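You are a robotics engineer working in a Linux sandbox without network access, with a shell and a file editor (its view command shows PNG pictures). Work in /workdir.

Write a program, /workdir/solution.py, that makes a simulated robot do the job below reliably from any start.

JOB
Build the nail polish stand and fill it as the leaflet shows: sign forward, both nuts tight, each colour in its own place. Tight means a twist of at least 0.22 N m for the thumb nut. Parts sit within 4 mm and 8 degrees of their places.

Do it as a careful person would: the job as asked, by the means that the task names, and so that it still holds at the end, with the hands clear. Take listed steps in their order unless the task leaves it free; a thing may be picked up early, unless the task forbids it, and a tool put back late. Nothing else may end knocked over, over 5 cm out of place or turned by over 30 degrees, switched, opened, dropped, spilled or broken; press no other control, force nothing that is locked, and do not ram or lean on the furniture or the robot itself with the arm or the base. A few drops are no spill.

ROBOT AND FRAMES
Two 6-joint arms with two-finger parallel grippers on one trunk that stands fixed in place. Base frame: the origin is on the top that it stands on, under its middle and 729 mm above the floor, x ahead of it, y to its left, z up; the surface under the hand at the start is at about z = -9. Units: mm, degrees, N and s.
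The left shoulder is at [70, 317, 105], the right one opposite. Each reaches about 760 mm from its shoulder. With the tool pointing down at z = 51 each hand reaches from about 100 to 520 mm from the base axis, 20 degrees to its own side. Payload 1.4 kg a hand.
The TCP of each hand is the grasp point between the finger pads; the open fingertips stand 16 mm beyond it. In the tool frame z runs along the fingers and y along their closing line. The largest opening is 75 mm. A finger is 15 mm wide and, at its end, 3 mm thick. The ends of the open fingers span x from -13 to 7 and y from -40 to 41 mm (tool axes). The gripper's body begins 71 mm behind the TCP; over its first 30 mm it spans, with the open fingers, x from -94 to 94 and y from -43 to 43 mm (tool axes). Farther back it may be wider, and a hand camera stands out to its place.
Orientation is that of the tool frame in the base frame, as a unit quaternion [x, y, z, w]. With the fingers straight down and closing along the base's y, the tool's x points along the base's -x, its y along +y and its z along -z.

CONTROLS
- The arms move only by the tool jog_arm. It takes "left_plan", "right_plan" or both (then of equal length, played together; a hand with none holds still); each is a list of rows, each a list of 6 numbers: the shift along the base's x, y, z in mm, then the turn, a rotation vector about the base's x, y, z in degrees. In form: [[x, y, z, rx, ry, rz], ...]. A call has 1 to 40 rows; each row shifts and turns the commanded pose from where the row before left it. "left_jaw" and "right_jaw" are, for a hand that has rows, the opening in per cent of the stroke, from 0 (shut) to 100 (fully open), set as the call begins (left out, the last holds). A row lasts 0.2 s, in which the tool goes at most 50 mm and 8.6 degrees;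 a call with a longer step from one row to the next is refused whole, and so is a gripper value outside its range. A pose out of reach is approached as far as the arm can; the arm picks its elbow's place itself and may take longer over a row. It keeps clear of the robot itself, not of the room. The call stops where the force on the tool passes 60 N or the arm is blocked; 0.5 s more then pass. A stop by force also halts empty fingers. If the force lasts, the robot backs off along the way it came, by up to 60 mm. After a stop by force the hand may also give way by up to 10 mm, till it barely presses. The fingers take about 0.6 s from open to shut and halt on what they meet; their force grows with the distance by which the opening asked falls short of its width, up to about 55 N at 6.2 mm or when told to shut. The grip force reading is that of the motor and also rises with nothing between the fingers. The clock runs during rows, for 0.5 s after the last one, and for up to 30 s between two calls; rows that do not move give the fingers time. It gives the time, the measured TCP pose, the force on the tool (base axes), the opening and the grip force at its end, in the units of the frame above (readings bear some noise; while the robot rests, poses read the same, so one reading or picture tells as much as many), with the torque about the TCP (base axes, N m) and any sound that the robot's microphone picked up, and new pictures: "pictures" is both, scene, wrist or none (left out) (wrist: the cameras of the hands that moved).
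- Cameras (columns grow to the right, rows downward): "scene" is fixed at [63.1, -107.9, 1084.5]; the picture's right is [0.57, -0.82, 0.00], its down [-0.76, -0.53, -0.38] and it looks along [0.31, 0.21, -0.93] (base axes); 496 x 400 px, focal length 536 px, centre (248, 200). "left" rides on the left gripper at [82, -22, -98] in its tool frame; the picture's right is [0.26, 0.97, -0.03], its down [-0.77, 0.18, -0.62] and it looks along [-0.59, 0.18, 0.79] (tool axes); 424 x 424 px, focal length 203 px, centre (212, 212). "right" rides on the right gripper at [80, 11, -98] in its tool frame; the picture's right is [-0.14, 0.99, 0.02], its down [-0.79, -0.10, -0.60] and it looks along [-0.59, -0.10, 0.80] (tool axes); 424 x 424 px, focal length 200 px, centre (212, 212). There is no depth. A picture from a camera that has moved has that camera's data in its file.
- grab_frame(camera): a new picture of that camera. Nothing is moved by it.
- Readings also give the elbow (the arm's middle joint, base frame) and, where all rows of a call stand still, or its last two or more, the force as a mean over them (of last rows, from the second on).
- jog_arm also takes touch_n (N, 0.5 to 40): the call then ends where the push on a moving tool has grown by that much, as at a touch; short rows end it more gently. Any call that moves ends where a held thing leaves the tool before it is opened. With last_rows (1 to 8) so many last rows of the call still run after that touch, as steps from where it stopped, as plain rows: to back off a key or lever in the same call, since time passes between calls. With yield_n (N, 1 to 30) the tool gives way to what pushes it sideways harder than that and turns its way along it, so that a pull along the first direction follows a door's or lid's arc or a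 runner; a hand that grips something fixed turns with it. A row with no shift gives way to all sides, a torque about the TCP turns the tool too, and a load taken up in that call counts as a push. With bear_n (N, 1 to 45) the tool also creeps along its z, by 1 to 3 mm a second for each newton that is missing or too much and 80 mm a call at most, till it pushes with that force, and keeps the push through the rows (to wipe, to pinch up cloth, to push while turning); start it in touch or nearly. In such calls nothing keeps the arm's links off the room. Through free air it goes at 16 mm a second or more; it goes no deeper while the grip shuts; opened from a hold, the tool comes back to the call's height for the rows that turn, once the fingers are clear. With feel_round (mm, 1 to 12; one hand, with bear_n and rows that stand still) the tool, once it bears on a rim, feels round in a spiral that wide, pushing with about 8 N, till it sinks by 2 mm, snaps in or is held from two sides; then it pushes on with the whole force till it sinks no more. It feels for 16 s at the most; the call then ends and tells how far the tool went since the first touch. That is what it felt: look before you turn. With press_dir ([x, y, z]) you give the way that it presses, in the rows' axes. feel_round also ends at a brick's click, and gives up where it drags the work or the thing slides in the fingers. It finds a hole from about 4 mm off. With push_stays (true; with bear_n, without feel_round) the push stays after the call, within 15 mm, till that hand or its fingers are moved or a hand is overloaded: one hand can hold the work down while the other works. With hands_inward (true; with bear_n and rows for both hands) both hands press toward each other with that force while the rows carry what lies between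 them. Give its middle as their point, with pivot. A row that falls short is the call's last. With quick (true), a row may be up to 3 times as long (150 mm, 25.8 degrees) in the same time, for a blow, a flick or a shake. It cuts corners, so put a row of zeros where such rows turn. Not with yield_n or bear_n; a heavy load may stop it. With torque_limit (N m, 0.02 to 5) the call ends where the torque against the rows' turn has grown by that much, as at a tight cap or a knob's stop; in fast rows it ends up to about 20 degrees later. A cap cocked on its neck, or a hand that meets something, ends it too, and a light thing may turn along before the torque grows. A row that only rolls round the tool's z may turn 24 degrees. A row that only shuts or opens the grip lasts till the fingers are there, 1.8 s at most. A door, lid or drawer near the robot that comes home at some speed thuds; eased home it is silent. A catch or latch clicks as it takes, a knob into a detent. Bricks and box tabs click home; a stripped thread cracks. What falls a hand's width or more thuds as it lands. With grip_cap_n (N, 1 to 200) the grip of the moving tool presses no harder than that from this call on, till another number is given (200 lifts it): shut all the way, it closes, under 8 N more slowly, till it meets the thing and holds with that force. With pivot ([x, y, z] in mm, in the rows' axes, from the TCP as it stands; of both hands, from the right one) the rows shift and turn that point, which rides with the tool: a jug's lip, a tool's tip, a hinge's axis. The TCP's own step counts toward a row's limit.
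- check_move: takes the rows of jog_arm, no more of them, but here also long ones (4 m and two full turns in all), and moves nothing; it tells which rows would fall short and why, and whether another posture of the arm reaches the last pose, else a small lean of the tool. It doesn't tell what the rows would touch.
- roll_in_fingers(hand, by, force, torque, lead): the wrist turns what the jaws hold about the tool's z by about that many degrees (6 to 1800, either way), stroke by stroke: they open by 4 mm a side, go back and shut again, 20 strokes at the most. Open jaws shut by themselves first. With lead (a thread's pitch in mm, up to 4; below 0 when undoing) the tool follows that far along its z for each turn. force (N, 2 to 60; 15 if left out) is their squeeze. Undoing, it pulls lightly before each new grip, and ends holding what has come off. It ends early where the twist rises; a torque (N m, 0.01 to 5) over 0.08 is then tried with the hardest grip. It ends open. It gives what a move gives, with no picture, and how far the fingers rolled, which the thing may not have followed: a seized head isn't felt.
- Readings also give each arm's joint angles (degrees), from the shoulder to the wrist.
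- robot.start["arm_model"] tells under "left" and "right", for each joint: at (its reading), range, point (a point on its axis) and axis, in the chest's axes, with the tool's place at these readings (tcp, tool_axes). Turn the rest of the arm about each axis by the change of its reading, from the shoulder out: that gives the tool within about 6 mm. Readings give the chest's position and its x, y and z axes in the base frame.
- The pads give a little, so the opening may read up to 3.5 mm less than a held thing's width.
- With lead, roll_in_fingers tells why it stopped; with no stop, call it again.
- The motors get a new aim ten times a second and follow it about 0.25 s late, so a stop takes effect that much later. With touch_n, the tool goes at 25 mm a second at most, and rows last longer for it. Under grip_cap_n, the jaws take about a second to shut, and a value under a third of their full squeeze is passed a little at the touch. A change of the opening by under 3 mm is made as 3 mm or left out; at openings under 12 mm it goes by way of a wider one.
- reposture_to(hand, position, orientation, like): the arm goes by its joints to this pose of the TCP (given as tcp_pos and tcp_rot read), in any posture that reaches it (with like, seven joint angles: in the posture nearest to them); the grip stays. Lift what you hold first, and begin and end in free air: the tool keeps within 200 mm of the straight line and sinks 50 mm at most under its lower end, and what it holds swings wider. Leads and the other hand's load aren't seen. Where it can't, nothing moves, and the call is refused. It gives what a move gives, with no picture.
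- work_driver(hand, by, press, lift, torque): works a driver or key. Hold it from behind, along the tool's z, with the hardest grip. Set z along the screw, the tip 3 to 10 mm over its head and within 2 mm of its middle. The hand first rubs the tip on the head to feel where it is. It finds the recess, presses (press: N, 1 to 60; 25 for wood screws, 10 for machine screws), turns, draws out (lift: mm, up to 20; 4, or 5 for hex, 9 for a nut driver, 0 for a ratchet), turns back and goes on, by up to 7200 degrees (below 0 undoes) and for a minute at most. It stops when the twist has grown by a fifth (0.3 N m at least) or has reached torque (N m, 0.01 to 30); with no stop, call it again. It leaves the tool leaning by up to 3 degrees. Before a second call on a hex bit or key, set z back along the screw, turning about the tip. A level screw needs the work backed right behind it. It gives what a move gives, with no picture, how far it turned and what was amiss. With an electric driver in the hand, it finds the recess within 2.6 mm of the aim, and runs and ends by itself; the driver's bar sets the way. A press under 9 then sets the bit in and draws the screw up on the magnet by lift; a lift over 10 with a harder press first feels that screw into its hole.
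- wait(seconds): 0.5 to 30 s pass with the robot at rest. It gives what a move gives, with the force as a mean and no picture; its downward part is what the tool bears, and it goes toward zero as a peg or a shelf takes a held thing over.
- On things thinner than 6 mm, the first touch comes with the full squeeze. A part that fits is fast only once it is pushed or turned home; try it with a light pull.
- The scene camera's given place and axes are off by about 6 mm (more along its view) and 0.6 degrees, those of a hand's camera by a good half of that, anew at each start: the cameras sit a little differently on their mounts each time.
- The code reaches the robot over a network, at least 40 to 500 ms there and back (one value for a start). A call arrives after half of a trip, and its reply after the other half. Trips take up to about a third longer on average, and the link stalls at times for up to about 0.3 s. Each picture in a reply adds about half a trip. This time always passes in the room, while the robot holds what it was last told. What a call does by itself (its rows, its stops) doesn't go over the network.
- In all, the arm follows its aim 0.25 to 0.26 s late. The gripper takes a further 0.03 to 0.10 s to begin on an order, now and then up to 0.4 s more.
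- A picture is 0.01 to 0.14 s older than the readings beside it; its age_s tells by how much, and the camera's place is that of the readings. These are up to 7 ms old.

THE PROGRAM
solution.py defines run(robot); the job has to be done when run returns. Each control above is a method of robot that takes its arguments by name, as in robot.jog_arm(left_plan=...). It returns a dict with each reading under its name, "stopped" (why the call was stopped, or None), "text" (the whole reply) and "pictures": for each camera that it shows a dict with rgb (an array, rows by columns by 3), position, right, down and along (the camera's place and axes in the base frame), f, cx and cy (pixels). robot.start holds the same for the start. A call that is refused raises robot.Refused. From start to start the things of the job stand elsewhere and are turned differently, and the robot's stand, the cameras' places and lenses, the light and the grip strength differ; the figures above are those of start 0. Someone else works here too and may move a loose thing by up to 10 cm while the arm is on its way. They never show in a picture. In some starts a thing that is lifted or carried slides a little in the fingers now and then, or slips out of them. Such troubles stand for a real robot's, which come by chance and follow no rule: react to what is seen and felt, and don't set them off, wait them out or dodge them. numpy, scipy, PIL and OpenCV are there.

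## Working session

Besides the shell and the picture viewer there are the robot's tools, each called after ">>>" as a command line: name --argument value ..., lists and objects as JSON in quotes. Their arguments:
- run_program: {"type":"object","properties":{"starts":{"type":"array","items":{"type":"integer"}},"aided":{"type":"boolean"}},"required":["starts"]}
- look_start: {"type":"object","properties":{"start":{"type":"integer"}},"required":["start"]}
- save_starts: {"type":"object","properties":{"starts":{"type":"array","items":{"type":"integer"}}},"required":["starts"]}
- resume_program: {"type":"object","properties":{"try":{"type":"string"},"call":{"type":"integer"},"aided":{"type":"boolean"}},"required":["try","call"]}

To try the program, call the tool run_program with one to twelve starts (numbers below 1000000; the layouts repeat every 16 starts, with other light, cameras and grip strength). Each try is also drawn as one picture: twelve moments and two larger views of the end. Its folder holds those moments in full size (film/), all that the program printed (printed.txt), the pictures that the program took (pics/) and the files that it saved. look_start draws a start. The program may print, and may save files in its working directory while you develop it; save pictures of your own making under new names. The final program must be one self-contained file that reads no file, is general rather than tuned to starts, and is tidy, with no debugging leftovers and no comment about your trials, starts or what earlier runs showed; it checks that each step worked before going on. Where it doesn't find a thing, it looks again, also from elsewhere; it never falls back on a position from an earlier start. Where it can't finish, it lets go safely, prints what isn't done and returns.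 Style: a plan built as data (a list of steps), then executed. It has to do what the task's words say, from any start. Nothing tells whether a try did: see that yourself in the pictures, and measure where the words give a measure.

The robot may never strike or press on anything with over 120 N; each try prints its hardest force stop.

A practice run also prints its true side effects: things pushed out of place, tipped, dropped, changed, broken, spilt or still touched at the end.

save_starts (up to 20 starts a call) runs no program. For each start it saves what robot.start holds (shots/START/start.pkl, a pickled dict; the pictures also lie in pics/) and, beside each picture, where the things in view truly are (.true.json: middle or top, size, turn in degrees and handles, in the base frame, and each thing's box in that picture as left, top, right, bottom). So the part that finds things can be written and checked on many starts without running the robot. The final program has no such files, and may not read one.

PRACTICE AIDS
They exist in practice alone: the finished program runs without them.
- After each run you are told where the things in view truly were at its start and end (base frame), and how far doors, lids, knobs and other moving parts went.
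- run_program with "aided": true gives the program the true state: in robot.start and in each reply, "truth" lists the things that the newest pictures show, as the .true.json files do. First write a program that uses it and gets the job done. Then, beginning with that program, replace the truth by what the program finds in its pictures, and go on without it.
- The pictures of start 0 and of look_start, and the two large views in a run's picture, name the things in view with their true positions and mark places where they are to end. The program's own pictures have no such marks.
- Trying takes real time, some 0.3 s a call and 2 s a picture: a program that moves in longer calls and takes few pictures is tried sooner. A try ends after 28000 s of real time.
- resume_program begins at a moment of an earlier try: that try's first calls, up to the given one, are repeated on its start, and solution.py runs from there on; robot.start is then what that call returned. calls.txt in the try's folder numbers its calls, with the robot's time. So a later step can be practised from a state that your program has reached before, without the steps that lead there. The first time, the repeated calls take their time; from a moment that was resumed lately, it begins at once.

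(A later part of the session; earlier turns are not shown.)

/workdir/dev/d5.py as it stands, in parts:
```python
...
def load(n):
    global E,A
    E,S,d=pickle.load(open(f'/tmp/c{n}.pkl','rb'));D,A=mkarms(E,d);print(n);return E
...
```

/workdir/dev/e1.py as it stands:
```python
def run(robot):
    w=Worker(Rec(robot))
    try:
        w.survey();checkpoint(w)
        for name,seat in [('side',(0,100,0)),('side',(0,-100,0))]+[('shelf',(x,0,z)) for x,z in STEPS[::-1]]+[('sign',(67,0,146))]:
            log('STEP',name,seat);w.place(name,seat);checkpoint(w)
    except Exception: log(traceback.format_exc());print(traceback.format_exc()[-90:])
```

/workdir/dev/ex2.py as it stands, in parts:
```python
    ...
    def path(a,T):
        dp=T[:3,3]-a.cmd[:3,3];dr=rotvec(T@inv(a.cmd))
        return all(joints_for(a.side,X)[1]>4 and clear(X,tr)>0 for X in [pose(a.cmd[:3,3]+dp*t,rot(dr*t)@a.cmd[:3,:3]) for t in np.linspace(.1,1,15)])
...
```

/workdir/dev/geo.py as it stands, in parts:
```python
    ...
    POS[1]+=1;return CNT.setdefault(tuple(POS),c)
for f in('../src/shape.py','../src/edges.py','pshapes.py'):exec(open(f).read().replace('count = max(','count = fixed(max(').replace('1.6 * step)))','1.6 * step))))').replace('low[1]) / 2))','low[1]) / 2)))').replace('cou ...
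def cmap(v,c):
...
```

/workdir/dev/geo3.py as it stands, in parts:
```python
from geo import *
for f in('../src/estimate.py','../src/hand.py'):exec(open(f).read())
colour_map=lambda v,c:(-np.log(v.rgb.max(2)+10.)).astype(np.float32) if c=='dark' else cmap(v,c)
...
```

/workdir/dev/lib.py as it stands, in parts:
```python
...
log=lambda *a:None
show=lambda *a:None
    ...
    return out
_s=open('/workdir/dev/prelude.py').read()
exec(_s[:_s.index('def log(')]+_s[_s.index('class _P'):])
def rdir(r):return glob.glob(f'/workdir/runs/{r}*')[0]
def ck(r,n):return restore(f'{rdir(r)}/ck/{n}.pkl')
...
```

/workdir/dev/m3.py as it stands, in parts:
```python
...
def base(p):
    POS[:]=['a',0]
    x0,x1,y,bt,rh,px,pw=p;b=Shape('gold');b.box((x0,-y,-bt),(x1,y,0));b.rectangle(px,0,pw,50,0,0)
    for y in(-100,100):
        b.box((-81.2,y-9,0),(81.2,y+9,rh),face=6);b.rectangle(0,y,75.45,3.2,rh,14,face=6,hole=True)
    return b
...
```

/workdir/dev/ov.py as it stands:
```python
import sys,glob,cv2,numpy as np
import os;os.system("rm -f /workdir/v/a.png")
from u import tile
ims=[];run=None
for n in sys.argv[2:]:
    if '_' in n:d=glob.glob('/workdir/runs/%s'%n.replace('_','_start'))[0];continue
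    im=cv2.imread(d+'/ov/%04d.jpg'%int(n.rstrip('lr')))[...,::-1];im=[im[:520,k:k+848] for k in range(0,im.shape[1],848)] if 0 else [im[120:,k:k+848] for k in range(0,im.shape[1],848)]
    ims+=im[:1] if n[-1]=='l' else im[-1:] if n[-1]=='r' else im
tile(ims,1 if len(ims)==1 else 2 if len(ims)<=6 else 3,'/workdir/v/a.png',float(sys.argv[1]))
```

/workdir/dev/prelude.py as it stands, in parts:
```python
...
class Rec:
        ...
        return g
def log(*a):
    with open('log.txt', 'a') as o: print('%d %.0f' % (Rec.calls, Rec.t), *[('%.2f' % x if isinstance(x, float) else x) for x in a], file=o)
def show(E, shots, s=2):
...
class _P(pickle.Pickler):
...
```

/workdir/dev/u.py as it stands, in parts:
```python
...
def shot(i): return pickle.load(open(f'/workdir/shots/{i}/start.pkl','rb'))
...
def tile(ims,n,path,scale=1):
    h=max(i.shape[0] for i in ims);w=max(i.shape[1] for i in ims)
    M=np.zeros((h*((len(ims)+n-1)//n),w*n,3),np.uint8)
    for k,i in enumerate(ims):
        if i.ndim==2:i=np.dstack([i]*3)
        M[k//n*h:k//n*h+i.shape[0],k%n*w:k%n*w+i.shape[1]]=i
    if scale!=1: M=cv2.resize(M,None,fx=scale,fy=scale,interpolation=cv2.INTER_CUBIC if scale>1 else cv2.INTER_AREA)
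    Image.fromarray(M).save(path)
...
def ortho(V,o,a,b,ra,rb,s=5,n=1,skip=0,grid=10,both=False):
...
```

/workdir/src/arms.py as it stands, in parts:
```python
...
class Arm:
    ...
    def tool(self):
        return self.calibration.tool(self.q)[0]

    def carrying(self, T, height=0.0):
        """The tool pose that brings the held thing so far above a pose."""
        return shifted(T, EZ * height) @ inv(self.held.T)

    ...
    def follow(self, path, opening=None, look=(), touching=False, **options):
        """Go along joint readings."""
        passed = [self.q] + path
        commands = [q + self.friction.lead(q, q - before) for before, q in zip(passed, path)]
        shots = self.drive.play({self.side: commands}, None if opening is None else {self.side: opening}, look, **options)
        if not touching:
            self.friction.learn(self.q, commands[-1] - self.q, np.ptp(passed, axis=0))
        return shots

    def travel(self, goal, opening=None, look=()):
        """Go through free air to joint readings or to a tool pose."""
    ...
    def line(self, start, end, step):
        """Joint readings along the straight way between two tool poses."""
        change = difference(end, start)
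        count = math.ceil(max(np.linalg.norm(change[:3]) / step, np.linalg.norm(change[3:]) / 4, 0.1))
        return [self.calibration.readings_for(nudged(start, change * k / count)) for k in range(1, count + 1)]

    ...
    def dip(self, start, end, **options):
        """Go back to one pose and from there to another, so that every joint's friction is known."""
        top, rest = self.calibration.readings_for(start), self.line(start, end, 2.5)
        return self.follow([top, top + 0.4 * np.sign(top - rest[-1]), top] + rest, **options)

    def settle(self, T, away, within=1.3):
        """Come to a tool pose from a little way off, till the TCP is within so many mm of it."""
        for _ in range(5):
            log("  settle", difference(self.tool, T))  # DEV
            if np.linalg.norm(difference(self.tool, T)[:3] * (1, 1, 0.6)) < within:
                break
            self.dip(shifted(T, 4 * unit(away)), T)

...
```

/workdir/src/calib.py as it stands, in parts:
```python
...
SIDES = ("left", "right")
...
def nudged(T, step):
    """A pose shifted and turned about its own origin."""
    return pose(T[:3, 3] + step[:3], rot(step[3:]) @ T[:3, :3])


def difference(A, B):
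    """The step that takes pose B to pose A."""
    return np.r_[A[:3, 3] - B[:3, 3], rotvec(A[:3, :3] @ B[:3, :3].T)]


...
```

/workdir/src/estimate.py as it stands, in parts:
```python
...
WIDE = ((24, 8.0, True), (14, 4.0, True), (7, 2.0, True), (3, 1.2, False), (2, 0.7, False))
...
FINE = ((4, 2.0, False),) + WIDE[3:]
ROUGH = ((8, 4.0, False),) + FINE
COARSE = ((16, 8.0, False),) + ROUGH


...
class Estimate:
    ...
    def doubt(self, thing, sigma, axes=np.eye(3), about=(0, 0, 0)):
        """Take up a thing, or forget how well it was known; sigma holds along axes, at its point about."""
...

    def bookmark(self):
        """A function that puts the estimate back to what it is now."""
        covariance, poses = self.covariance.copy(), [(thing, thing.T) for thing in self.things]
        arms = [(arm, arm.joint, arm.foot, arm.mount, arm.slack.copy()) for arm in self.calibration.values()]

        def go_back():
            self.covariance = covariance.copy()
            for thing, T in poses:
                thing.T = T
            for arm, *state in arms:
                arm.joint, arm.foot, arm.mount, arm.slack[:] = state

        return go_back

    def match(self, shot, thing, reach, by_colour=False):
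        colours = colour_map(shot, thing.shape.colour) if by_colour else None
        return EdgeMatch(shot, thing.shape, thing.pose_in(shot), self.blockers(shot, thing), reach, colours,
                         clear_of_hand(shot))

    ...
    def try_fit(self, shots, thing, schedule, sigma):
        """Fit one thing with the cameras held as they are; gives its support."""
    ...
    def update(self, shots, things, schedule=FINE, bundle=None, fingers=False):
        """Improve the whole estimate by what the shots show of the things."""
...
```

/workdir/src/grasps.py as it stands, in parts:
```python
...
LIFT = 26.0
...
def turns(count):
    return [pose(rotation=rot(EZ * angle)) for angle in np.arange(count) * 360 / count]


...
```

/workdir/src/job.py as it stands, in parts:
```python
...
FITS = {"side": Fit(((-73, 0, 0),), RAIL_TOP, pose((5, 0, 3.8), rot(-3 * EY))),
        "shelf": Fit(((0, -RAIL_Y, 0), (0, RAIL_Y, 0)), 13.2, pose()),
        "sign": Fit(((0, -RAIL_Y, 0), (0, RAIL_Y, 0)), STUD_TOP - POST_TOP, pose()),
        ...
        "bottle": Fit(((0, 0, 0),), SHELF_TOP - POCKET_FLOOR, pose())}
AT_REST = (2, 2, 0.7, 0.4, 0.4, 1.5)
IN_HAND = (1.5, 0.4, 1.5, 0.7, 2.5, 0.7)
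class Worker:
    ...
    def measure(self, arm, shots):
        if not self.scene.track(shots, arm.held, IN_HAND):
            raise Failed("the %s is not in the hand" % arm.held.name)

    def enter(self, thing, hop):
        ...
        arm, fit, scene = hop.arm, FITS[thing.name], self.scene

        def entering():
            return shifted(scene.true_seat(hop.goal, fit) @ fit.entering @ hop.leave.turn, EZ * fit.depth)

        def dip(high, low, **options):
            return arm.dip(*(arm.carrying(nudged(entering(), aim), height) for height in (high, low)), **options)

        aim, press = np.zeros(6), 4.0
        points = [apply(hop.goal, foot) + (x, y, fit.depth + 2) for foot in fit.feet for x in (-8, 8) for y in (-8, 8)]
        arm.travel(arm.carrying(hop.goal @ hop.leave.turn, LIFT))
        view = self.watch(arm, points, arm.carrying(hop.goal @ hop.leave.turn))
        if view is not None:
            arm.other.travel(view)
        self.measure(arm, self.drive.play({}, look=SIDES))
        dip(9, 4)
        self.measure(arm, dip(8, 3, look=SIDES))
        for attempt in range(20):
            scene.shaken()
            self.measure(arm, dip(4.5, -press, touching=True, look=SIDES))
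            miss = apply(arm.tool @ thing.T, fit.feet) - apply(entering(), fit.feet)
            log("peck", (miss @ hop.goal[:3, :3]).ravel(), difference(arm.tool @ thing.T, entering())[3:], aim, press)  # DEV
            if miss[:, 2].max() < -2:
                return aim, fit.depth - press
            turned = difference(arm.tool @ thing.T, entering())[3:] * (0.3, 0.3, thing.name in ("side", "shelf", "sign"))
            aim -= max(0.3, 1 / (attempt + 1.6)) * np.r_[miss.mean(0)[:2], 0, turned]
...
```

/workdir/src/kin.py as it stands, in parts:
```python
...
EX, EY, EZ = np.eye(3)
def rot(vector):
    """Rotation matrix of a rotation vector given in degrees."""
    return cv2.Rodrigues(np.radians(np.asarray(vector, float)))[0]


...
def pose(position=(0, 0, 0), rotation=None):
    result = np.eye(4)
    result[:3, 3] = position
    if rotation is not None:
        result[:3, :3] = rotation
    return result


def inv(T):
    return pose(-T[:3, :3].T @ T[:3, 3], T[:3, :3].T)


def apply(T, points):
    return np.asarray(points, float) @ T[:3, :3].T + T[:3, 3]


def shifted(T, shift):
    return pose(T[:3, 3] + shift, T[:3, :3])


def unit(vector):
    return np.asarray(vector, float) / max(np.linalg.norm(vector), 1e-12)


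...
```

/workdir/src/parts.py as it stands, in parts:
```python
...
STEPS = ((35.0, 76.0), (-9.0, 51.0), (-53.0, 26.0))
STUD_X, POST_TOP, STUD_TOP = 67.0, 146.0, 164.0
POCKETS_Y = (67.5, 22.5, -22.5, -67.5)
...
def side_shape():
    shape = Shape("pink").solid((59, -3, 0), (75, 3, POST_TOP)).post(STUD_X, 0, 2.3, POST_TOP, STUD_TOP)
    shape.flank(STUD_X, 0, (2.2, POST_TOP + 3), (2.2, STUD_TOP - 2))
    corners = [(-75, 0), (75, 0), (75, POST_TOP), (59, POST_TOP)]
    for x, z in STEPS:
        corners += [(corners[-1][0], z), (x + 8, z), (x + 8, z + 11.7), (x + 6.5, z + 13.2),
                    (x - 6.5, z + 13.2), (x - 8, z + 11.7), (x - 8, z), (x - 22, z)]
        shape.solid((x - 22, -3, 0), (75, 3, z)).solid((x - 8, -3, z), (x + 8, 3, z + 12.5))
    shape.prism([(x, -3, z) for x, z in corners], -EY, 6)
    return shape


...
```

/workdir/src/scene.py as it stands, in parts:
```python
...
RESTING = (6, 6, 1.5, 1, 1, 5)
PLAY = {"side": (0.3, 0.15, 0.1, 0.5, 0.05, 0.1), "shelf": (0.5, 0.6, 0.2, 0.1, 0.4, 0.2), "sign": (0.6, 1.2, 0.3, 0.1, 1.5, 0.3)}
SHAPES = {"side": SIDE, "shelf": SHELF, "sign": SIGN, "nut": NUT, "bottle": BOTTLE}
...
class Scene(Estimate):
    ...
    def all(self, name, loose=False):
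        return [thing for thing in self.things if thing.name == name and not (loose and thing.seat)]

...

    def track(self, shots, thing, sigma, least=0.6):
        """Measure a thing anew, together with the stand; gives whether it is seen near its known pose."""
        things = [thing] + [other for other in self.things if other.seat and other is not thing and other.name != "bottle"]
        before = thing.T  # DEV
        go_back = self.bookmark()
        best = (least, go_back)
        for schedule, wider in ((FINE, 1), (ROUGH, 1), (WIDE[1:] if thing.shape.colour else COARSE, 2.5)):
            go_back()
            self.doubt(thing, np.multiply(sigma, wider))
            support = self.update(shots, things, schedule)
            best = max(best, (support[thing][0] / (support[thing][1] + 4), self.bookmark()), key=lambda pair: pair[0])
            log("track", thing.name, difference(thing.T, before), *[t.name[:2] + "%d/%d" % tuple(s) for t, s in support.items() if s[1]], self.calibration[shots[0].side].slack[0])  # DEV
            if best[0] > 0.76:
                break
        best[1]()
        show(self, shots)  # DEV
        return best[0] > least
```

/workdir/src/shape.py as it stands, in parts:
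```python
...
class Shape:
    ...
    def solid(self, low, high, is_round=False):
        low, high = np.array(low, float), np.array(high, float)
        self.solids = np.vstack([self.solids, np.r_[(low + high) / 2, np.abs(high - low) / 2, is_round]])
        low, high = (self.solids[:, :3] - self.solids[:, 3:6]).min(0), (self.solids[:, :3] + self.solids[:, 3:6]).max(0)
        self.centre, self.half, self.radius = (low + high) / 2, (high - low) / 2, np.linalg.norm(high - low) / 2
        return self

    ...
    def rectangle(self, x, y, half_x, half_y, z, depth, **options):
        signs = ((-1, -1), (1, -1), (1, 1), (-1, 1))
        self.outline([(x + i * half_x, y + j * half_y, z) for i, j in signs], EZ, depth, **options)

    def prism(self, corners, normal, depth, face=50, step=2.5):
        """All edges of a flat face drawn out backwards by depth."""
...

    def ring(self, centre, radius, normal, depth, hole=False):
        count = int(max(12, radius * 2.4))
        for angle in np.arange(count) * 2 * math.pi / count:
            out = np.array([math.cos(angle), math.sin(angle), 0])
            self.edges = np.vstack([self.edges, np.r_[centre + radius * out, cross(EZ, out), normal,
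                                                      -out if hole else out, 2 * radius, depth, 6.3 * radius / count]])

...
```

View /workdir/v/a.png

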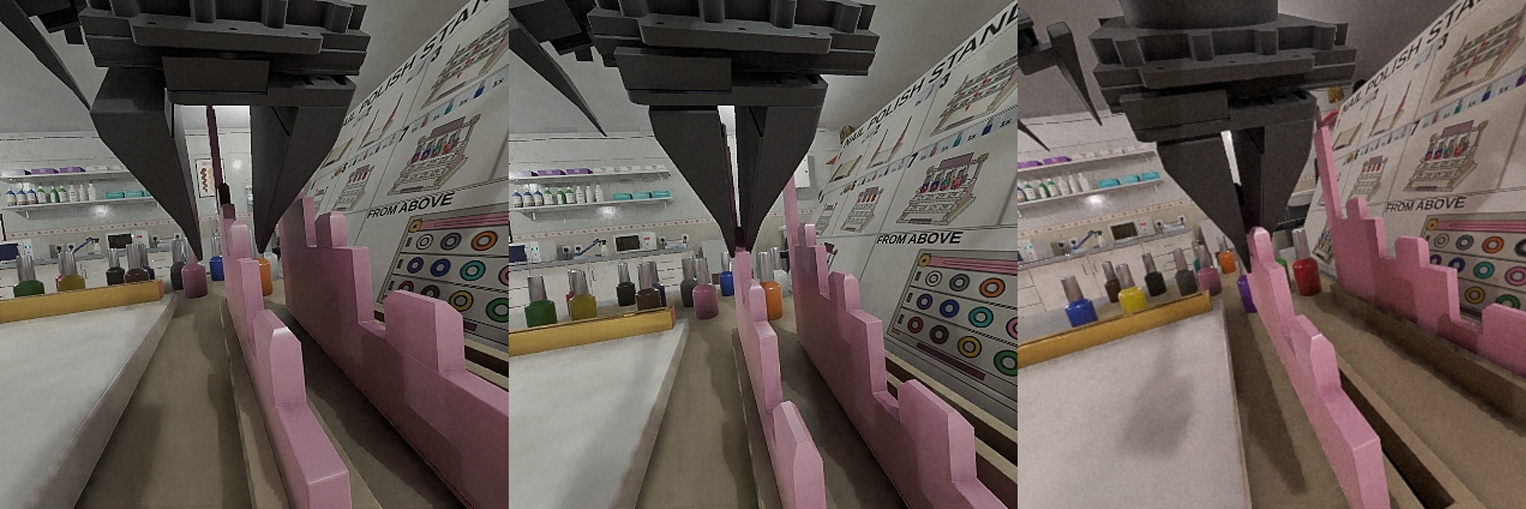

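```bash
cd /workdir
python - <<'E'
p='src/shape.py';s=open(p).read()
s=s.replace('''    def ring(self''','''    def taper(self, x, low, high):
        """The four rising edges of a block between two cuts (half x, half y, z)."""
        slope = np.subtract(low, high)[:2] / (high[2] - low[2])
        for i, j in itertools.product((-1, 1), repeat=2):
            self.line(*((x + i * a, j * b, z) for a, b, z in (low, high)), unit((i, 0, slope[0])), unit((0, j, slope[1])),
                      (2 * low[1], 2 * low[0]))

    def ring(self''')
open(p,'w').write(s)
p='src/parts.py';s=open(p).read()
s=s.replace('''        corners += [(corners[-1][0], z), (x + 8, z), (x + 8, z + 11.7), (x + 6.5, z + 13.2),
                    (x - 6.5, z + 13.2), (x - 8, z + 11.7), (x - 8, z), (x - 22, z)]
        shape.solid((x - 22, -3, 0), (75, 3, z)).solid((x - 8, -3, z), (x + 8, 3, z + 12.5))
    shape.prism([(x, -3, z) for x, z in corners], -EY, 6)
''','''        corners += [(corners[-1][0], z), (x - 22, z)]
    shape.prism([(x, -3, z) for x, z in corners], -EY, 6)
    for x, z in STEPS:
        shape.edges = shape.edges[(np.abs(shape.edges[:, :3] - (x, 0, z)) > (9, 9, 1)).any(1)]
        shape.solid((x - 22, -3, 0), (75, 3, z)).solid((x - 8, -3, z), (x + 8, 3, z + 11.8))
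        shape.solid((x - 6.6, -1.6, z), (x + 6.6, 1.6, z + TAB_TOP))
        shape.taper(x, (8, 3, z), (8, 3, z + 11.5))
        shape.taper(x, (8, 3, z + 11.5), (6.4, 1.4, z + TAB_TOP))
        shape.rectangle(x, 0, 6.4, 1.4, z + TAB_TOP, 3, face=3)
''').replace("corners = [(-75, 0), (75, 0), (75","corners = [(-75, 1), (75, 1), (75").replace('STUD_X, POST_TOP, STUD_TOP = 67.0,','TAB_TOP, STUD_X, POST_TOP, STUD_TOP = 14.0, 67.0,')
open(p,'w').write(s)
p='src/scene.py';s=open(p).read()
i=s.index('    def track(')
s=s[:i]+'''    def likely_poses(self, thing, shot):
        """Poses to start a fit from: the known one, then such as a nudge or a slip in the fingers gives."""
        T = thing.T
        if thing.holder is None:
            return [T] + [shifted(T, far * turn[:3, 0]) for far in (2.5, 6) for turn in turns(6)]
        down = unit(-shot.tool[thing.holder][0][2, :3] * (1, 0, 1))
        slips = sorted(itertools.product(range(0, 30, 5), (0, -6, 6, -14, 14, -25, 25)), key=lambda slip: slip[0] + 2 * abs(slip[1]))
        return [pose(rotation=rot(EY * angle)) @ shifted(T, down * far) for far, angle in slips]

    def track(self, shots, thing, sigma, least=0.6):
        """Measure a thing anew against the things around it; gives whether it is seen near its known pose."""
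        record(self, shots, thing, sigma)  # DEV
        others = [other for other in self.things if other is not thing and not other.holder]
        covariance, before = self.covariance.copy(), thing.T
        self.update(shots, others, ROUGH[:3])
        self.covariance, best = covariance, (least, None)
        for T, schedule in itertools.product(self.likely_poses(thing, shots[0]), (FINE, WIDE[1:] if thing.shape.colour else ROUGH)):
            thing.T = T
            support = self.try_fit(shots, thing, schedule, np.multiply(sigma, 2))
            best = max(best, (support[0] / (support[1] + 4) - 0.03 * (T is not before), thing.T), key=lambda pair: pair[0])
            if best[0] > (0.85 if schedule is FINE else 0.75):
                break
        seen = best[1] is not None
        thing.T = best[1] if seen else before
        if seen:
            self.doubt(thing, sigma)
        others = [other for other in others if not thing.holder or other.name != "bottle"]
        self.support = self.update(shots, [thing] * seen + others, FINE[1:])
        log("track" if seen else "LOST", thing.name, difference(thing.T, before), "%.2f%s" % (best[0], "*" * (T is not before)), "%d/%d" % tuple(sum(self.support.values())), self.calibration[thing.holder or shots[0].side].slack[0])  # DEV
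        show(self, shots)  # DEV
        return seen
'''
s=s.replace('''PLAY = {"side": (0.3, 0.15, 0.1, 0.5, 0.05, 0.1)''','''PLAY = {"side": (0.3, 0.2, 0.1, 0.8, 0.05, 0.1)''')
open(p,'w').write(s)
p='src/estimate.py';s=open(p).read()
i=s.index('    def bookmark(');j=s.index('    def match(')
s=s[:i]+s[j:]
s=s.replace('COARSE = ((16, 8.0, False),) + ROUGH\n','')
open(p,'w').write(s)
p='src/job.py';s=open(p).read()
s=s.replace('''RAIL_Y, 0)), 13.2, pose())''','''RAIL_Y, 0)), TAB_TOP, pose())''').replace('AT_REST = (2, 2, 0.7, 0.4, 0.4, 1.5)','AT_REST = (2, 2, 0.7, 0.7, 0.7, 1.5)')
s=s.replace('''        aim, press = np.zeros(6), 4.0
        points''','''        aim, press = np.r_[-7 * (thing.name == "shelf") * hop.goal[:3, 0], 0, 0, 0], 4.0
        points''').replace('''arm.travel(arm.carrying(hop.goal @ hop.leave.turn, LIFT))''','''arm.travel(arm.carrying(nudged(hop.goal @ hop.leave.turn, aim), LIFT))''').replace('''        dip(9, 4)
        self.measure(arm, dip(8, 3, look=SIDES))''','''        dip(9, 4)
        aim[:] = 0
        self.measure(arm, dip(6, 2.5, look=SIDES))''')
open(p,'w').write(s)
p='src/arms.py';s=open(p).read()
s=s.replace('''        for _ in range(5):
            log("  settle", difference(self.tool, T))  # DEV
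            if np.linalg.norm(difference(self.tool, T)[:3] * (1, 1, 0.6)) < within:''','''        for attempt in range(6):
            log("  settle", difference(self.tool, T))  # DEV
            if np.linalg.norm(difference(self.tool, T)[:3] * (1, 1, 0.6)) < within + 0.2 * attempt:''')
s=s.replace('''        if not touching:
''','''        if not touching:
            log("fr", self.side[0], *self.q, *(commands[-1] - self.q), *self.friction.way, *(path[-1] - self.q), *(path[-1] - passed[max(len(passed) - 4, 0)]), file="friction.txt")  # DEV
''')
open(p,'w').write(s)
p='dev/prelude.py';s=open(p).read()
s=s.replace('''def log(*a):
    with open('log.txt', 'a')''','''def log(*a, file='log.txt'):
    with open(file, 'a')''')
s+='''def record(*state):
    os.makedirs('tr', exist_ok=True)
    with open('tr/%d.pkl' % Rec.calls, 'wb') as f: _P(f).dump((Rec.calls, state))
'''
open(p,'w').write(s)
E
echo 'log=lambda *a,**k:None
record=checkpoint=lambda *a:None
def tr(r,n):return restore(f"{rdir(r)}/tr/{n}.pkl")' >> dev/lib.py; sed -i "s|def rdir(r):return glob.glob(f'/workdir/runs/{r}\*')\[0\]|def rdir(r):return glob.glob('/workdir/runs/'+(r.replace('_','_start') if '_' in r and 'start' not in r else r+'*'))[0]|" dev/lib.py
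cat > dev/lg.sh <<'E'
# lg.sh 017_101 [grep args]
d=$(ls -d /workdir/runs/$(echo $1 | sed 's/_\([0-9]\)/_start\1/; /_/!s/$/*/') | head -1); shift
if [ $# -eq 0 ]; then grep -v -e found -e travel -e settle -e ' track ' -e CHECKP -e '^  ' $d/log.txt; else grep "$@" $d/log.txt; fi | sed 's/np.float64//g; s/array//g; s/  */ /g; s/\[ /[/g; s/ \]/]/g' | cut -c1-${W:-170}
E
sh dev/mk.sh e1.py
```

```text
(no output)
```

>>> run_program --starts '[101,96,99,103]' --aided true

```text
start 101: the program ran to its end; ended at 411 s after 146 calls; force stops 0; side effects: ps sign is still touched; picture: runs/019_start101/film.png
truly, at the start (base frame, mm): stepped side middle [440.0, 62.0, 87.0], turned -12.0 degrees; stepped side middle [520.0, 51.0, 87.0], turned -12.0 degrees; polish shelf middle [229.0, -306.0, 21.0], turned 83.0 degrees; polish shelf middle [304.0, -344.0, 21.0], turned 70.0 degrees; polish shelf middle [375.0, -345.0, 21.0], turned 72.0 degrees; header sign middle [453.0, -346.0, 36.0], turned 70.0 degrees; display polish bottle middle [528.0, 168.0, 40.0], turned -57.0 degrees; display polish bottle middle [309.0, 432.0, 40.0], turned -167.0 degrees; display polish bottle middle [349.0, 300.0, 40.0], turned 128.0 degrees; display polish bottle middle [512.0, 208.0, 40.0], turned 175.0 degrees; display polish bottle middle [469.0, 182.0, 40.0], turned -152.0 degrees; display polish bottle middle [289.0, 321.0, 40.0], turned 119.0 degrees; display polish bottle middle [453.0, 396.0, 40.0], turned 30.0 degrees; display polish bottle middle [444.0, 282.0, 40.0], turned -119.0 degrees; display polish bottle middle [527.0, 295.0, 40.0], turned 13.0 degrees; display polish bottle middle [417.0, 324.0, 40.0], turned -42.0 degrees
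truly, at the end (base frame, mm): stepped side middle [347.0, 201.0, 103.0], turned -102.0 degrees; stepped side middle [307.0, 5.0, 103.0], turned -102.0 degrees; polish shelf middle [362.0, 96.0, 103.0], turned 79.0 degrees; polish shelf middle [275.0, 113.0, 53.0], turned 79.0 degrees; polish shelf middle [318.0, 105.0, 78.0], turned 79.0 degrees; header sign middle [390.0, 86.0, 206.0], turned 78.0 degrees; display polish bottle middle [528.0, 168.0, 40.0], turned -57.0 degrees; display polish bottle middle [309.0, 432.0, 40.0], turned -167.0 degrees; display polish bottle middle [349.0, 300.0, 40.0], turned 128.0 degrees; display polish bottle middle [512.0, 208.0, 40.0], turned 175.0 degrees; display polish bottle middle [469.0, 182.0, 40.0], turned -152.0 degrees; display polish bottle middle [289.0, 321.0, 40.0], turned 119.0 degrees; display polish bottle middle [453.0, 396.0, 40.0], turned 30.0 degrees; display polish bottle middle [444.0, 282.0, 40.0], turned -119.0 degrees; display polish bottle middle [527.0, 295.0, 40.0], turned 13.0 degrees; display polish bottle middle [417.0, 324.0, 40.0], turned -42.0 degrees
e Failed("the %s does not go in" % thing.name)
<run_path>.Failed: the sign does not go in

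start 96: the program ran to its end; ended at 382 s after 137 calls; force stops 0; side effects: none; picture: runs/019_start96/film.png
truly, at the start (base frame, mm): stepped side middle [385.0, 261.0, 85.0], turned 12.0 degrees; stepped side middle [424.0, 255.0, 85.0], turned 6.0 degrees; polish shelf middle [303.0, -195.0, 18.0], turned 98.0 degrees; polish shelf middle [383.0, -162.0, 18.0], turned 95.0 degrees; polish shelf middle [473.0, -143.0, 18.0], turned -82.0 degrees; header sign middle [545.0, -130.0, 34.0], turned -89.0 degrees; display polish bottle middle [393.0, 384.0, 37.0], turned 37.0 degrees; display polish bottle middle [327.0, 475.0, 37.0], turned 44.0 degrees; display polish bottle middle [358.0, 523.0, 37.0], turned 131.0 degrees; display polish bottle middle [236.0, 484.0, 37.0], turned 154.0 degrees; display polish bottle middle [323.0, 433.0, 37.0], turned -95.0 degrees; display polish bottle middle [117.0, 440.0, 37.0], turned 28.0 degrees; display polish bottle middle [396.0, 479.0, 37.0], turned -54.0 degrees; display polish bottle middle [114.0, 395.0, 37.0], turned -89.0 degrees; display polish bottle middle [245.0, 559.0, 37.0], turned 115.0 degrees; display polish bottle middle [281.0, 419.0, 37.0], turned 127.0 degrees
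truly, at the end (base frame, mm): stepped side middle [227.0, 342.0, 101.0], turned -78.0 degrees; stepped side middle [269.0, 146.0, 101.0], turned -78.0 degrees; polish shelf middle [196.0, 233.0, 50.0], turned 102.0 degrees; polish shelf middle [239.0, 242.0, 75.0], turned 102.0 degrees; polish shelf middle [282.0, 251.0, 100.0], turned -78.0 degrees; header sign middle [314.0, 258.0, 186.0], turned -78.0 degrees; display polish bottle middle [393.0, 384.0, 37.0], turned 37.0 degrees; display polish bottle middle [327.0, 475.0, 37.0], turned 44.0 degrees; display polish bottle middle [358.0, 523.0, 37.0], turned 131.0 degrees; display polish bottle middle [236.0, 484.0, 37.0], turned 154.0 degrees; display polish bottle middle [323.0, 433.0, 37.0], turned -95.0 degrees; display polish bottle middle [117.0, 440.0, 37.0], turned 28.0 degrees; display polish bottle middle [396.0, 479.0, 37.0], turned -54.0 degrees; display polish bottle middle [114.0, 395.0, 37.0], turned -89.0 degrees; display polish bottle middle [245.0, 559.0, 37.0], turned 115.0 degrees; display polish bottle middle [281.0, 419.0, 37.0], turned 127.0 degrees

start 99: the program ran to its end; ended at 368 s after 126 calls; force stops 0; side effects: none; picture: runs/019_start99/film.png
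truly, at the start (base frame, mm): stepped side middle [397.0, 107.0, 84.0], turned 2.0 degrees; stepped side middle [456.0, 115.0, 84.0], turned 4.0 degrees; polish shelf middle [285.0, -308.0, 18.0], turned 88.0 degrees; polish shelf middle [354.0, -331.0, 18.0], turned -97.0 degrees; polish shelf middle [433.0, -319.0, 18.0], turned 92.0 degrees; header sign middle [496.0, -296.0, 33.0], turned 100.0 degrees; display polish bottle middle [421.0, 449.0, 37.0], turned 19.0 degrees; display polish bottle middle [387.0, 262.0, 37.0], turned 64.0 degrees; display polish bottle middle [262.0, 391.0, 37.0], turned 27.0 degrees; display polish bottle middle [405.0, 353.0, 37.0], turned 90.0 degrees; display polish bottle middle [454.0, 294.0, 37.0], turned 118.0 degrees; display polish bottle middle [180.0, 295.0, 37.0], turned 128.0 degrees; display polish bottle middle [340.0, 421.0, 37.0], turned 58.0 degrees; display polish bottle middle [317.0, 376.0, 37.0], turned 2.0 degrees; display polish bottle middle [266.0, 284.0, 37.0], turned -1.0 degrees; display polish bottle middle [460.0, 380.0, 37.0], turned 24.0 degrees
truly, at the end (base frame, mm): stepped side middle [272.0, 220.0, 100.0], turned -88.0 degrees; stepped side middle [280.0, 20.0, 100.0], turned -88.0 degrees; polish shelf middle [223.0, 118.0, 50.0], turned -88.0 degrees; polish shelf middle [267.0, 120.0, 75.0], turned 92.0 degrees; polish shelf middle [311.0, 122.0, 100.0], turned -88.0 degrees; header sign middle [343.0, 121.0, 185.0], turned 93.0 degrees; display polish bottle middle [421.0, 449.0, 37.0], turned 19.0 degrees; display polish bottle middle [387.0, 262.0, 37.0], turned 64.0 degrees; display polish bottle middle [262.0, 391.0, 37.0], turned 27.0 degrees; display polish bottle middle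 [405.0, 353.0, 37.0], turned 90.0 degrees; display polish bottle middle [454.0, 294.0, 37.0], turned 118.0 degrees; display polish bottle middle [180.0, 295.0, 37.0], turned 128.0 degrees; display polish bottle middle [340.0, 421.0, 37.0], turned 58.0 degrees; display polish bottle middle [317.0, 376.0, 37.0], turned 2.0 degrees; display polish bottle middle [266.0, 284.0, 37.0], turned -1.0 degrees; display polish bottle middle [460.0, 380.0, 37.0], turned 24.0 degrees

start 103: the program ran to its end; ended at 193 s after 65 calls; force stops 0; side effects: ps side1 is still touched; picture: runs/019_start103/film.png
truly, at the start (base frame, mm): stepped side middle [423.0, 140.0, 93.0], turned -5.0 degrees; stepped side middle [470.0, 154.0, 93.0], turned -7.0 degrees; polish shelf middle [226.0, -282.0, 27.0], turned 77.0 degrees; polish shelf middle [302.0, -294.0, 27.0], turned 84.0 degrees; polish shelf middle [381.0, -293.0, 27.0], turned 86.0 degrees; header sign middle [450.0, -272.0, 42.0], turned 78.0 degrees; display polish bottle middle [345.0, 392.0, 46.0], turned 16.0 degrees; display polish bottle middle [245.0, 492.0, 46.0], turned 138.0 degrees; display polish bottle middle [353.0, 334.0, 46.0], turned -81.0 degrees; display polish bottle middle [482.0, 464.0, 46.0], turned 150.0 degrees; display polish bottle middle [250.0, 398.0, 46.0], turned -115.0 degrees; display polish bottle middle [442.0, 240.0, 46.0], turned 179.0 degrees; display polish bottle middle [503.0, 328.0, 46.0], turned -134.0 degrees; display polish bottle middle [273.0, 455.0, 46.0], turned 72.0 degrees; display polish bottle middle [430.0, 448.0, 46.0], turned -86.0 degrees; display polish bottle middle [381.0, 435.0, 46.0], turned -146.0 degrees
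truly, at the end (base frame, mm): stepped side middle [297.0, 264.0, 109.0], turned -95.0 degrees; stepped side middle [279.0, 65.0, 110.0], turned -95.0 degrees; polish shelf middle [226.0, -282.0, 27.0], turned 77.0 degrees; polish shelf middle [302.0, -294.0, 27.0], turned 84.0 degrees; polish shelf middle [381.0, -293.0, 27.0], turned 86.0 degrees; header sign middle [450.0, -272.0, 42.0], turned 78.0 degrees; display polish bottle middle [345.0, 392.0, 46.0], turned 16.0 degrees; display polish bottle middle [245.0, 492.0, 46.0], turned 138.0 degrees; display polish bottle middle [353.0, 334.0, 46.0], turned -81.0 degrees; display polish bottle middle [482.0, 464.0, 46.0], turned 150.0 degrees; display polish bottle middle [250.0, 398.0, 46.0], turned -115.0 degrees; display polish bottle middle [442.0, 240.0, 46.0], turned 179.0 degrees; display polish bottle middle [503.0, 328.0, 46.0], turned -134.0 degrees; display polish bottle middle [273.0, 455.0, 46.0], turned 72.0 degrees; display polish bottle middle [430.0, 448.0, 46.0], turned -86.0 degrees; display polish bottle middle [381.0, 435.0, 46.0], turned -146.0 degrees
iled("the %s does not go home" % thing.name)
<run_path>.Failed: the side does not go home
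```

```bash
cd /workdir; sh dev/lg.sh 019_101 | sed -n '/STEP shelf/,$p' | cut -c1-140
```

```text
64 192 STEP shelf (-53.0, 0, 26.0)
64 192 hops [('right', (3.2), ([0., 0., 11.]), ([0. , 0.26, -0.97]), ([-53., 0., 26.]))]
69 205 gripped 41.40 50.80 [-0.94 -0.13 -0.46 -0.1 -0.18 0.05]
77 236 peck [-0.21 -0.6 -5.28 -0.08 -0.6 -6.35] [-0.31 0. -0.04] [0. 0. 0. 0. 0. 0.] 4.00
78 238 home [-0.21 0.61 0.61] [-0.24 -0.38 0.2 0.21 -0.14 -0.11]
81 243 released True [-0.85 -0.68 -0.27 0.02 0.07 0.33]
81 243 STEP shelf (-9.0, 0, 51.0)
81 243 hops [('right', (3.5), ([0., 0., 11.]), ([0. , 0.34, -0.94]), ([-9., 0., 51.]))]
87 258 gripped 41.40 51.00 [0.01 0.13 -1.13 0.08 -0.01 -0.]
94 279 peck [-0.03 0.06 -4.27 -0.06 0.06 -4.52] [-0.06 0.06 0.01] [0. 0. 0. 0. 0. 0.] 4.00
95 282 home [-0.26 -0.09 -0.09] [-0.09 -0.63 -0.18 0. -0.22 -0.04]
98 286 released True [-0.49 -0.5 -0.24 0.06 -0.01 0.33]
98 286 STEP shelf (35.0, 0, 76.0)
98 286 hops [('right', (4.2), ([0., 0., 11.]), ([0. , 0.5 , -0.87]), ([35., 0., 76.]))]
103 299 gripped 41.40 50.90 [-0.39 -1.66 -1.19 0.03 0.23 0.28]
110 318 peck [-0.33 -0.79 -2.81 -0.39 -0.79 -2.54] [0.05 -0.12 0.02] [0. 0. 0. 0. 0. 0.] 4.00
111 321 home [-0.25 0.25 0.25] [0.16 -0.02 -0. 0.1 -0.21 -0.02]
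114 326 released True [-0.25 0.21 -0.32 -0.09 -0.7 0.17]
114 326 STEP sign (67, 0, 146)
114 326 hops [('right', (4.0), ([0., 0., 29.]), ([0. , 0.71, -0.71]), ([67., 0., 146.]))]
120 340 gripped 4.30 51.30 [0.36 -0.32 -0.81 -0.02 -0.17 0.11]
127 360 peck [-1.32 0.34 -0.27 -1.34 0.33 1.02] [0.38 0.03 0.01] [0. 0. 0. 0. 0. 0.] 4.00
128 364 peck [-0.09 -0.14 -0.29 -0.16 -0.15 1.43] [0.43 -0.36 0.02] [0.77 -0.38 0. -0.07 -0. -0.] 4.00
129 367 peck [0.79 -0.06 -0.27 0.03 -0.07 0.89] [0.28 -0.26 0.22] [0.83 -0.34 0. -0.12 0.04 -0.01] 4.00
130 369 peck [0.75 -0.53 -0.25 0.18 -0.53 0.29] [0.17 0.07 0.16] [0.71 -0.29 0. -0.15 0.06 -0.08] 4.00
131 372 peck [1.02 -1.5 -0.26 1.75 -1.5 0.25] [0.05 -0.48 -0.21] [0.61 -0.11 0. -0.16 0.05 -0.13] 4.00
132 374 peck [1.08 -0.41 -0.25 1.4 -0.41 0.24] [0.17 0.14 -0.09] [0.29 0.42 0. -0.17 0.1 -0.06] 4.00
133 377 peck [1. -0.7 -0.24 1.88 -0.7 0.22] [0.06 -0.37 -0.25] [-0.04 0.62 0. -0.18 0.08 -0.04] 4.00
134 380 peck [0.01 -0.47 -0.1 0.46 -0.48 0.45] [0.14 -0.11 -0.13] [-0.42 0.92 0. -0.19 0.12 0.04] 4.00
135 382 peck [0.53 -1.55 -0.19 1.16 -1.55 0.01] [-0.02 -0.34 -0.18] [-0.46 1.07 0. -0.2 0.13 0.08] 4.00
136 385 peck [0.2 -0.8 -0.26 0.5 -0.8 0.11] [0.14 0.15 -0.08] [-0.61 1.58 0. -0.2 0.16 0.13] 4.00
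137 388 peck [-0.06 -0.76 -0.22 0.23 -0.76 1.72] [0.54 -0.12 -0.08] [-0.66 1.84 0. -0.21 0.14 0.16] 4.00
138 390 peck [0.73 -0.44 0.08 0.78 -0.44 0.16] [0.02 -0.01 -0.01] [-0.63 2.07 0. -0.26 0.15 0.18] 4.00
139 393 peck [0.35 -0.18 0.11 0. -0.18 -0.08] [0.01 0.32 0.1] [-0.83 2.24 0. -0.26 0.16 0.19] 4.00
140 396 peck [0.04 -0.84 0.04 -0.14 -0.84 0.01] [0.02 0.15 0.05] [-0.87 2.31 0. -0.26 0.13 0.16] 4.00
141 398 peck [0.31 -0.14 -0.02 -0.42 -0.14 -0.03] [0.02 0.12 0.21] [-0.8 2.55 0. -0.26 0.11 0.14] 4.00
142 401 peck [0.66 -2.24 0.98 0.32 -2.24 -0.15] [-0.33 0.01 0.1] [-0.78 2.59 0. -0.27 0.1 0.08] 4.00
143 404 peck [0.21 -0.18 0.25 0.5 -0.18 -0.12] [-0.04 0.31 -0.09] [-0.78 3.28 0. -0.24 0.1 0.05] 4.00
144 406 peck [-0.78 -0.35 0.28 -1.17 -0.35 -0.04] [-0.11 -0.1 0.11] [-0.87 3.35 0. -0.23 0.07 0.07] 4.00
145 409 peck [-1.18 -0.73 0.23 -2.12 -0.73 0.01] [-0.06 0.02 0.27] [-0.56 3.39 0. -0.22 0.08 0.04] 4.00
146 411 peck [-1.32 0.24 -0.03 -1.17 0.24 0.05] [0.04 0.08 -0.04] [-0.03 3.5 0. -0.22 0.08 -0.04] 4.00
146 411 Traceback (most recent call last):
<run_path>.Failed: the sign does not go in
```

```bash
cd /workdir/dev && for r in 96 99; do sh lg.sh 019_$r | sed -n '/STEP sign/,$p' | cut -c1-120; done; sh lg.sh 019_103 -v -e settle -e '^ ' | tail -14 | cut -c1-120; python - <<'E'
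from lib import *
for r,ns in(('019_101',(126,127,128,131,135,139,143,146)),('019_96',(131,)),('019_99',(120,))):
  for n in ns:
    try:E,S,t,sg=tr(r,n)
    except Exception:continue
    print(r,n,[apply(inv(E.base.T)@s.T,(67,0,164)) for s in E.all('side')])
E
python ov.py 0.85 019_101 126 139
```

```text
118 331 STEP sign (67, 0, 146)
118 331 hops [('right', (9.4), ([0., -50., 29.]), ([0. , 0.82, -0.57]), ([67., -0., 146.]))]
125 348 gripped 4.00 55.20 [0.43 -0.47 -0.14 0.02 -0.08 -0.29]
133 374 peck [-0.46 -1.65 -10.07 -0.68 -1.66 -12.72] [-0.87 0.45 0.06] [0. 0. 0. 0. 0. 0.] 4.00
134 377 home [0.93 1.86 1.86] [0.77 0.01 1.4 0.34 -0.32 0.08]
137 382 released True [0.58 -2.7 1.32 -0.24 -0.4 -0.46]
97 299 STEP sign (67, 0, 146)
97 299 hops [('right', (3.9), ([0., 0., 29.]), ([-0. , -0.09, -1.]), ([30.41, -297.55, -16.3])), ('right', (4.0), ([0., 
102 313 gripped 4.30 55.20 [0.6 0.44 1.4 0.17 -0.1 -0.18]
106 323 set down [0.2 1.1 1.11 0.3 -0.08 0.02]
109 327 released True [0.09 0.17 -0.46 0.93 0.71 -0.41]
115 340 gripped 4.30 55.10 [-0.3 0.27 -2.67 -0.06 0.17 0.04]
122 359 peck [1.08 -0.37 -4.16 0.52 -0.37 -4.02] [0.03 0.23 0.16] [0. 0. 0. 0. 0. 0.] 4.00
123 362 home [-0.38 0.42 0.42] [1.05 0.2 0.02 0.23 -0.04 0.08]
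126 368 released True [0.28 -1.63 1.39 -0.45 -0.08 0.46]
60 173 track side [-0.21 0.34 0.04 -0.37 -0.13 0.15] 0.80* 553/604 -0.05
61 176 track side [-1.97 -0.08 0.49 -0.11 -1.57 -0.44] 0.81* 560/607 -0.11
61 176 peck [2.99 -0.39 -3.62] [-0.31 -1.48 0.15] [0. 0. 0. 0. 0. 0.] 4.00
62 180 track side [-0.44 -0.19 0.1 -0.01 -0.4 -0.16] 0.72* 562/611 0.17
62 180 home [2.39 4.81] [1.33 -0.01 3.6 -0.41 -0.92 0.29]
63 185 track side [0.13 -0.09 -0.1 0.18 0.11 0.08] 0.79* 559/613 0.20
63 185 home [1.47 4.6] [1.22 -0.15 3.03 -0.05 -1.23 0.2]
64 189 track side [-0.13 -0.07 0.06 0.1 -0.12 -0.04] 0.72* 560/614 0.20
64 189 home [1.36 4.79] [1.19 -0.19 3.07 -0.3 -1.33 0.24]
65 193 track side [0.03 -0.02 -0.05 0.06 0.02 -0.03] 0.73* 560/614 0.21
65 193 home [1.19 4.79] [1.23 -0.26 2.99 -0.34 -1.39 0.25]
65 193 Traceback (most recent call last):
<run_path>.Failed: the side does not go home

019_101 126 [array([ 66.2 , 100.14, 164.29]), array([ 66.49, -99.87, 164.24])]
019_101 127 [array([ 66.18, 100.1 , 164.28]), array([ 66.48, -99.88, 164.24])]
019_101 128 [array([ 66.18, 100.62, 164.27]), array([ 66.39, -99.04, 164.23])]
019_101 131 [array([ 66.01, 100.8 , 164.24]), array([ 66.3 , -98.89, 164.22])]
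019_101 135 [array([ 66.05, 100.05, 164.21]), array([ 66.22, -99.8 , 164.24])]
019_101 139 [array([ 66.11, 100.74, 164.18]), array([ 66.22, -99.04, 164.25])]
019_101 143 [array([ 66.24, 101.24, 164.15]), array([ 66.19, -98.95, 164.27])]
019_101 146 [array([ 66.39, 101.1 , 164.12]), array([ 66.18, -99.19, 164.28])]
```

View /workdir/v/a.png

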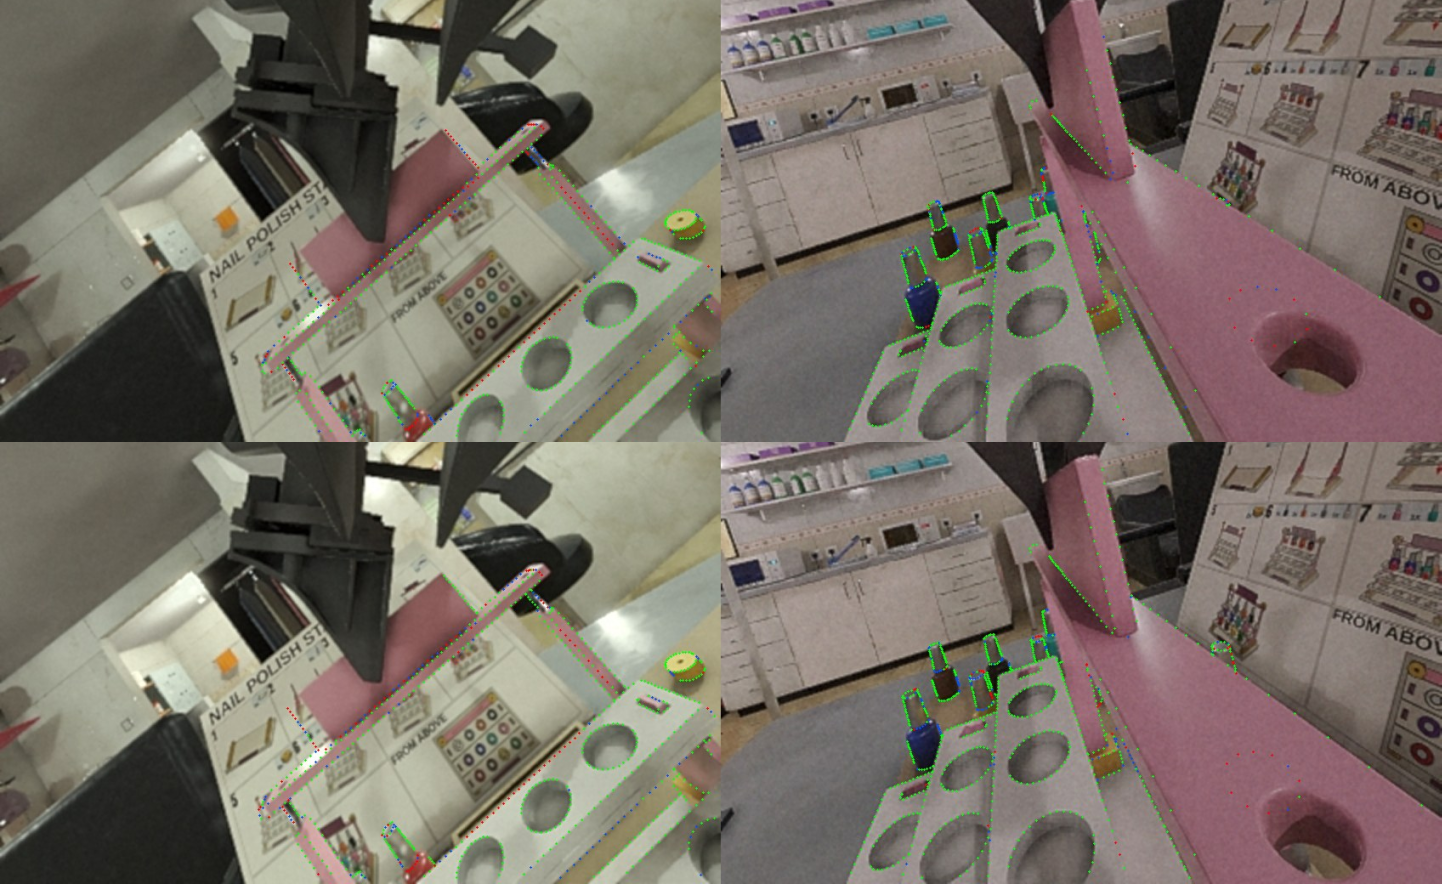

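```bash
cd /workdir/dev && cat > q8.py <<'E'
from lib import *
ims=[]
for n in range(96,112):
    E,S,_=pickle.load(open(f'/tmp/c{n}.pkl','rb'));t=E.all('sign')[0];T=t.T
    if T[0,0]<0:T=T@turns(2)[1]
    V=[dict(rgb=v.rgb,f=v.f,C=inv(T)@v.camera) for v in S]
    ims.append(ortho(V,(-2.3,0,0),(0,-1,0),(0,0,1),(-85,85),(-2,50),2.4,grid=20))
tile(ims,4,'/workdir/v/a.png')
E
python q8.py; cp ../v/a.png ../v/b.png; python ov.py 0.8 019_103 65
```

```text
(no output)
```

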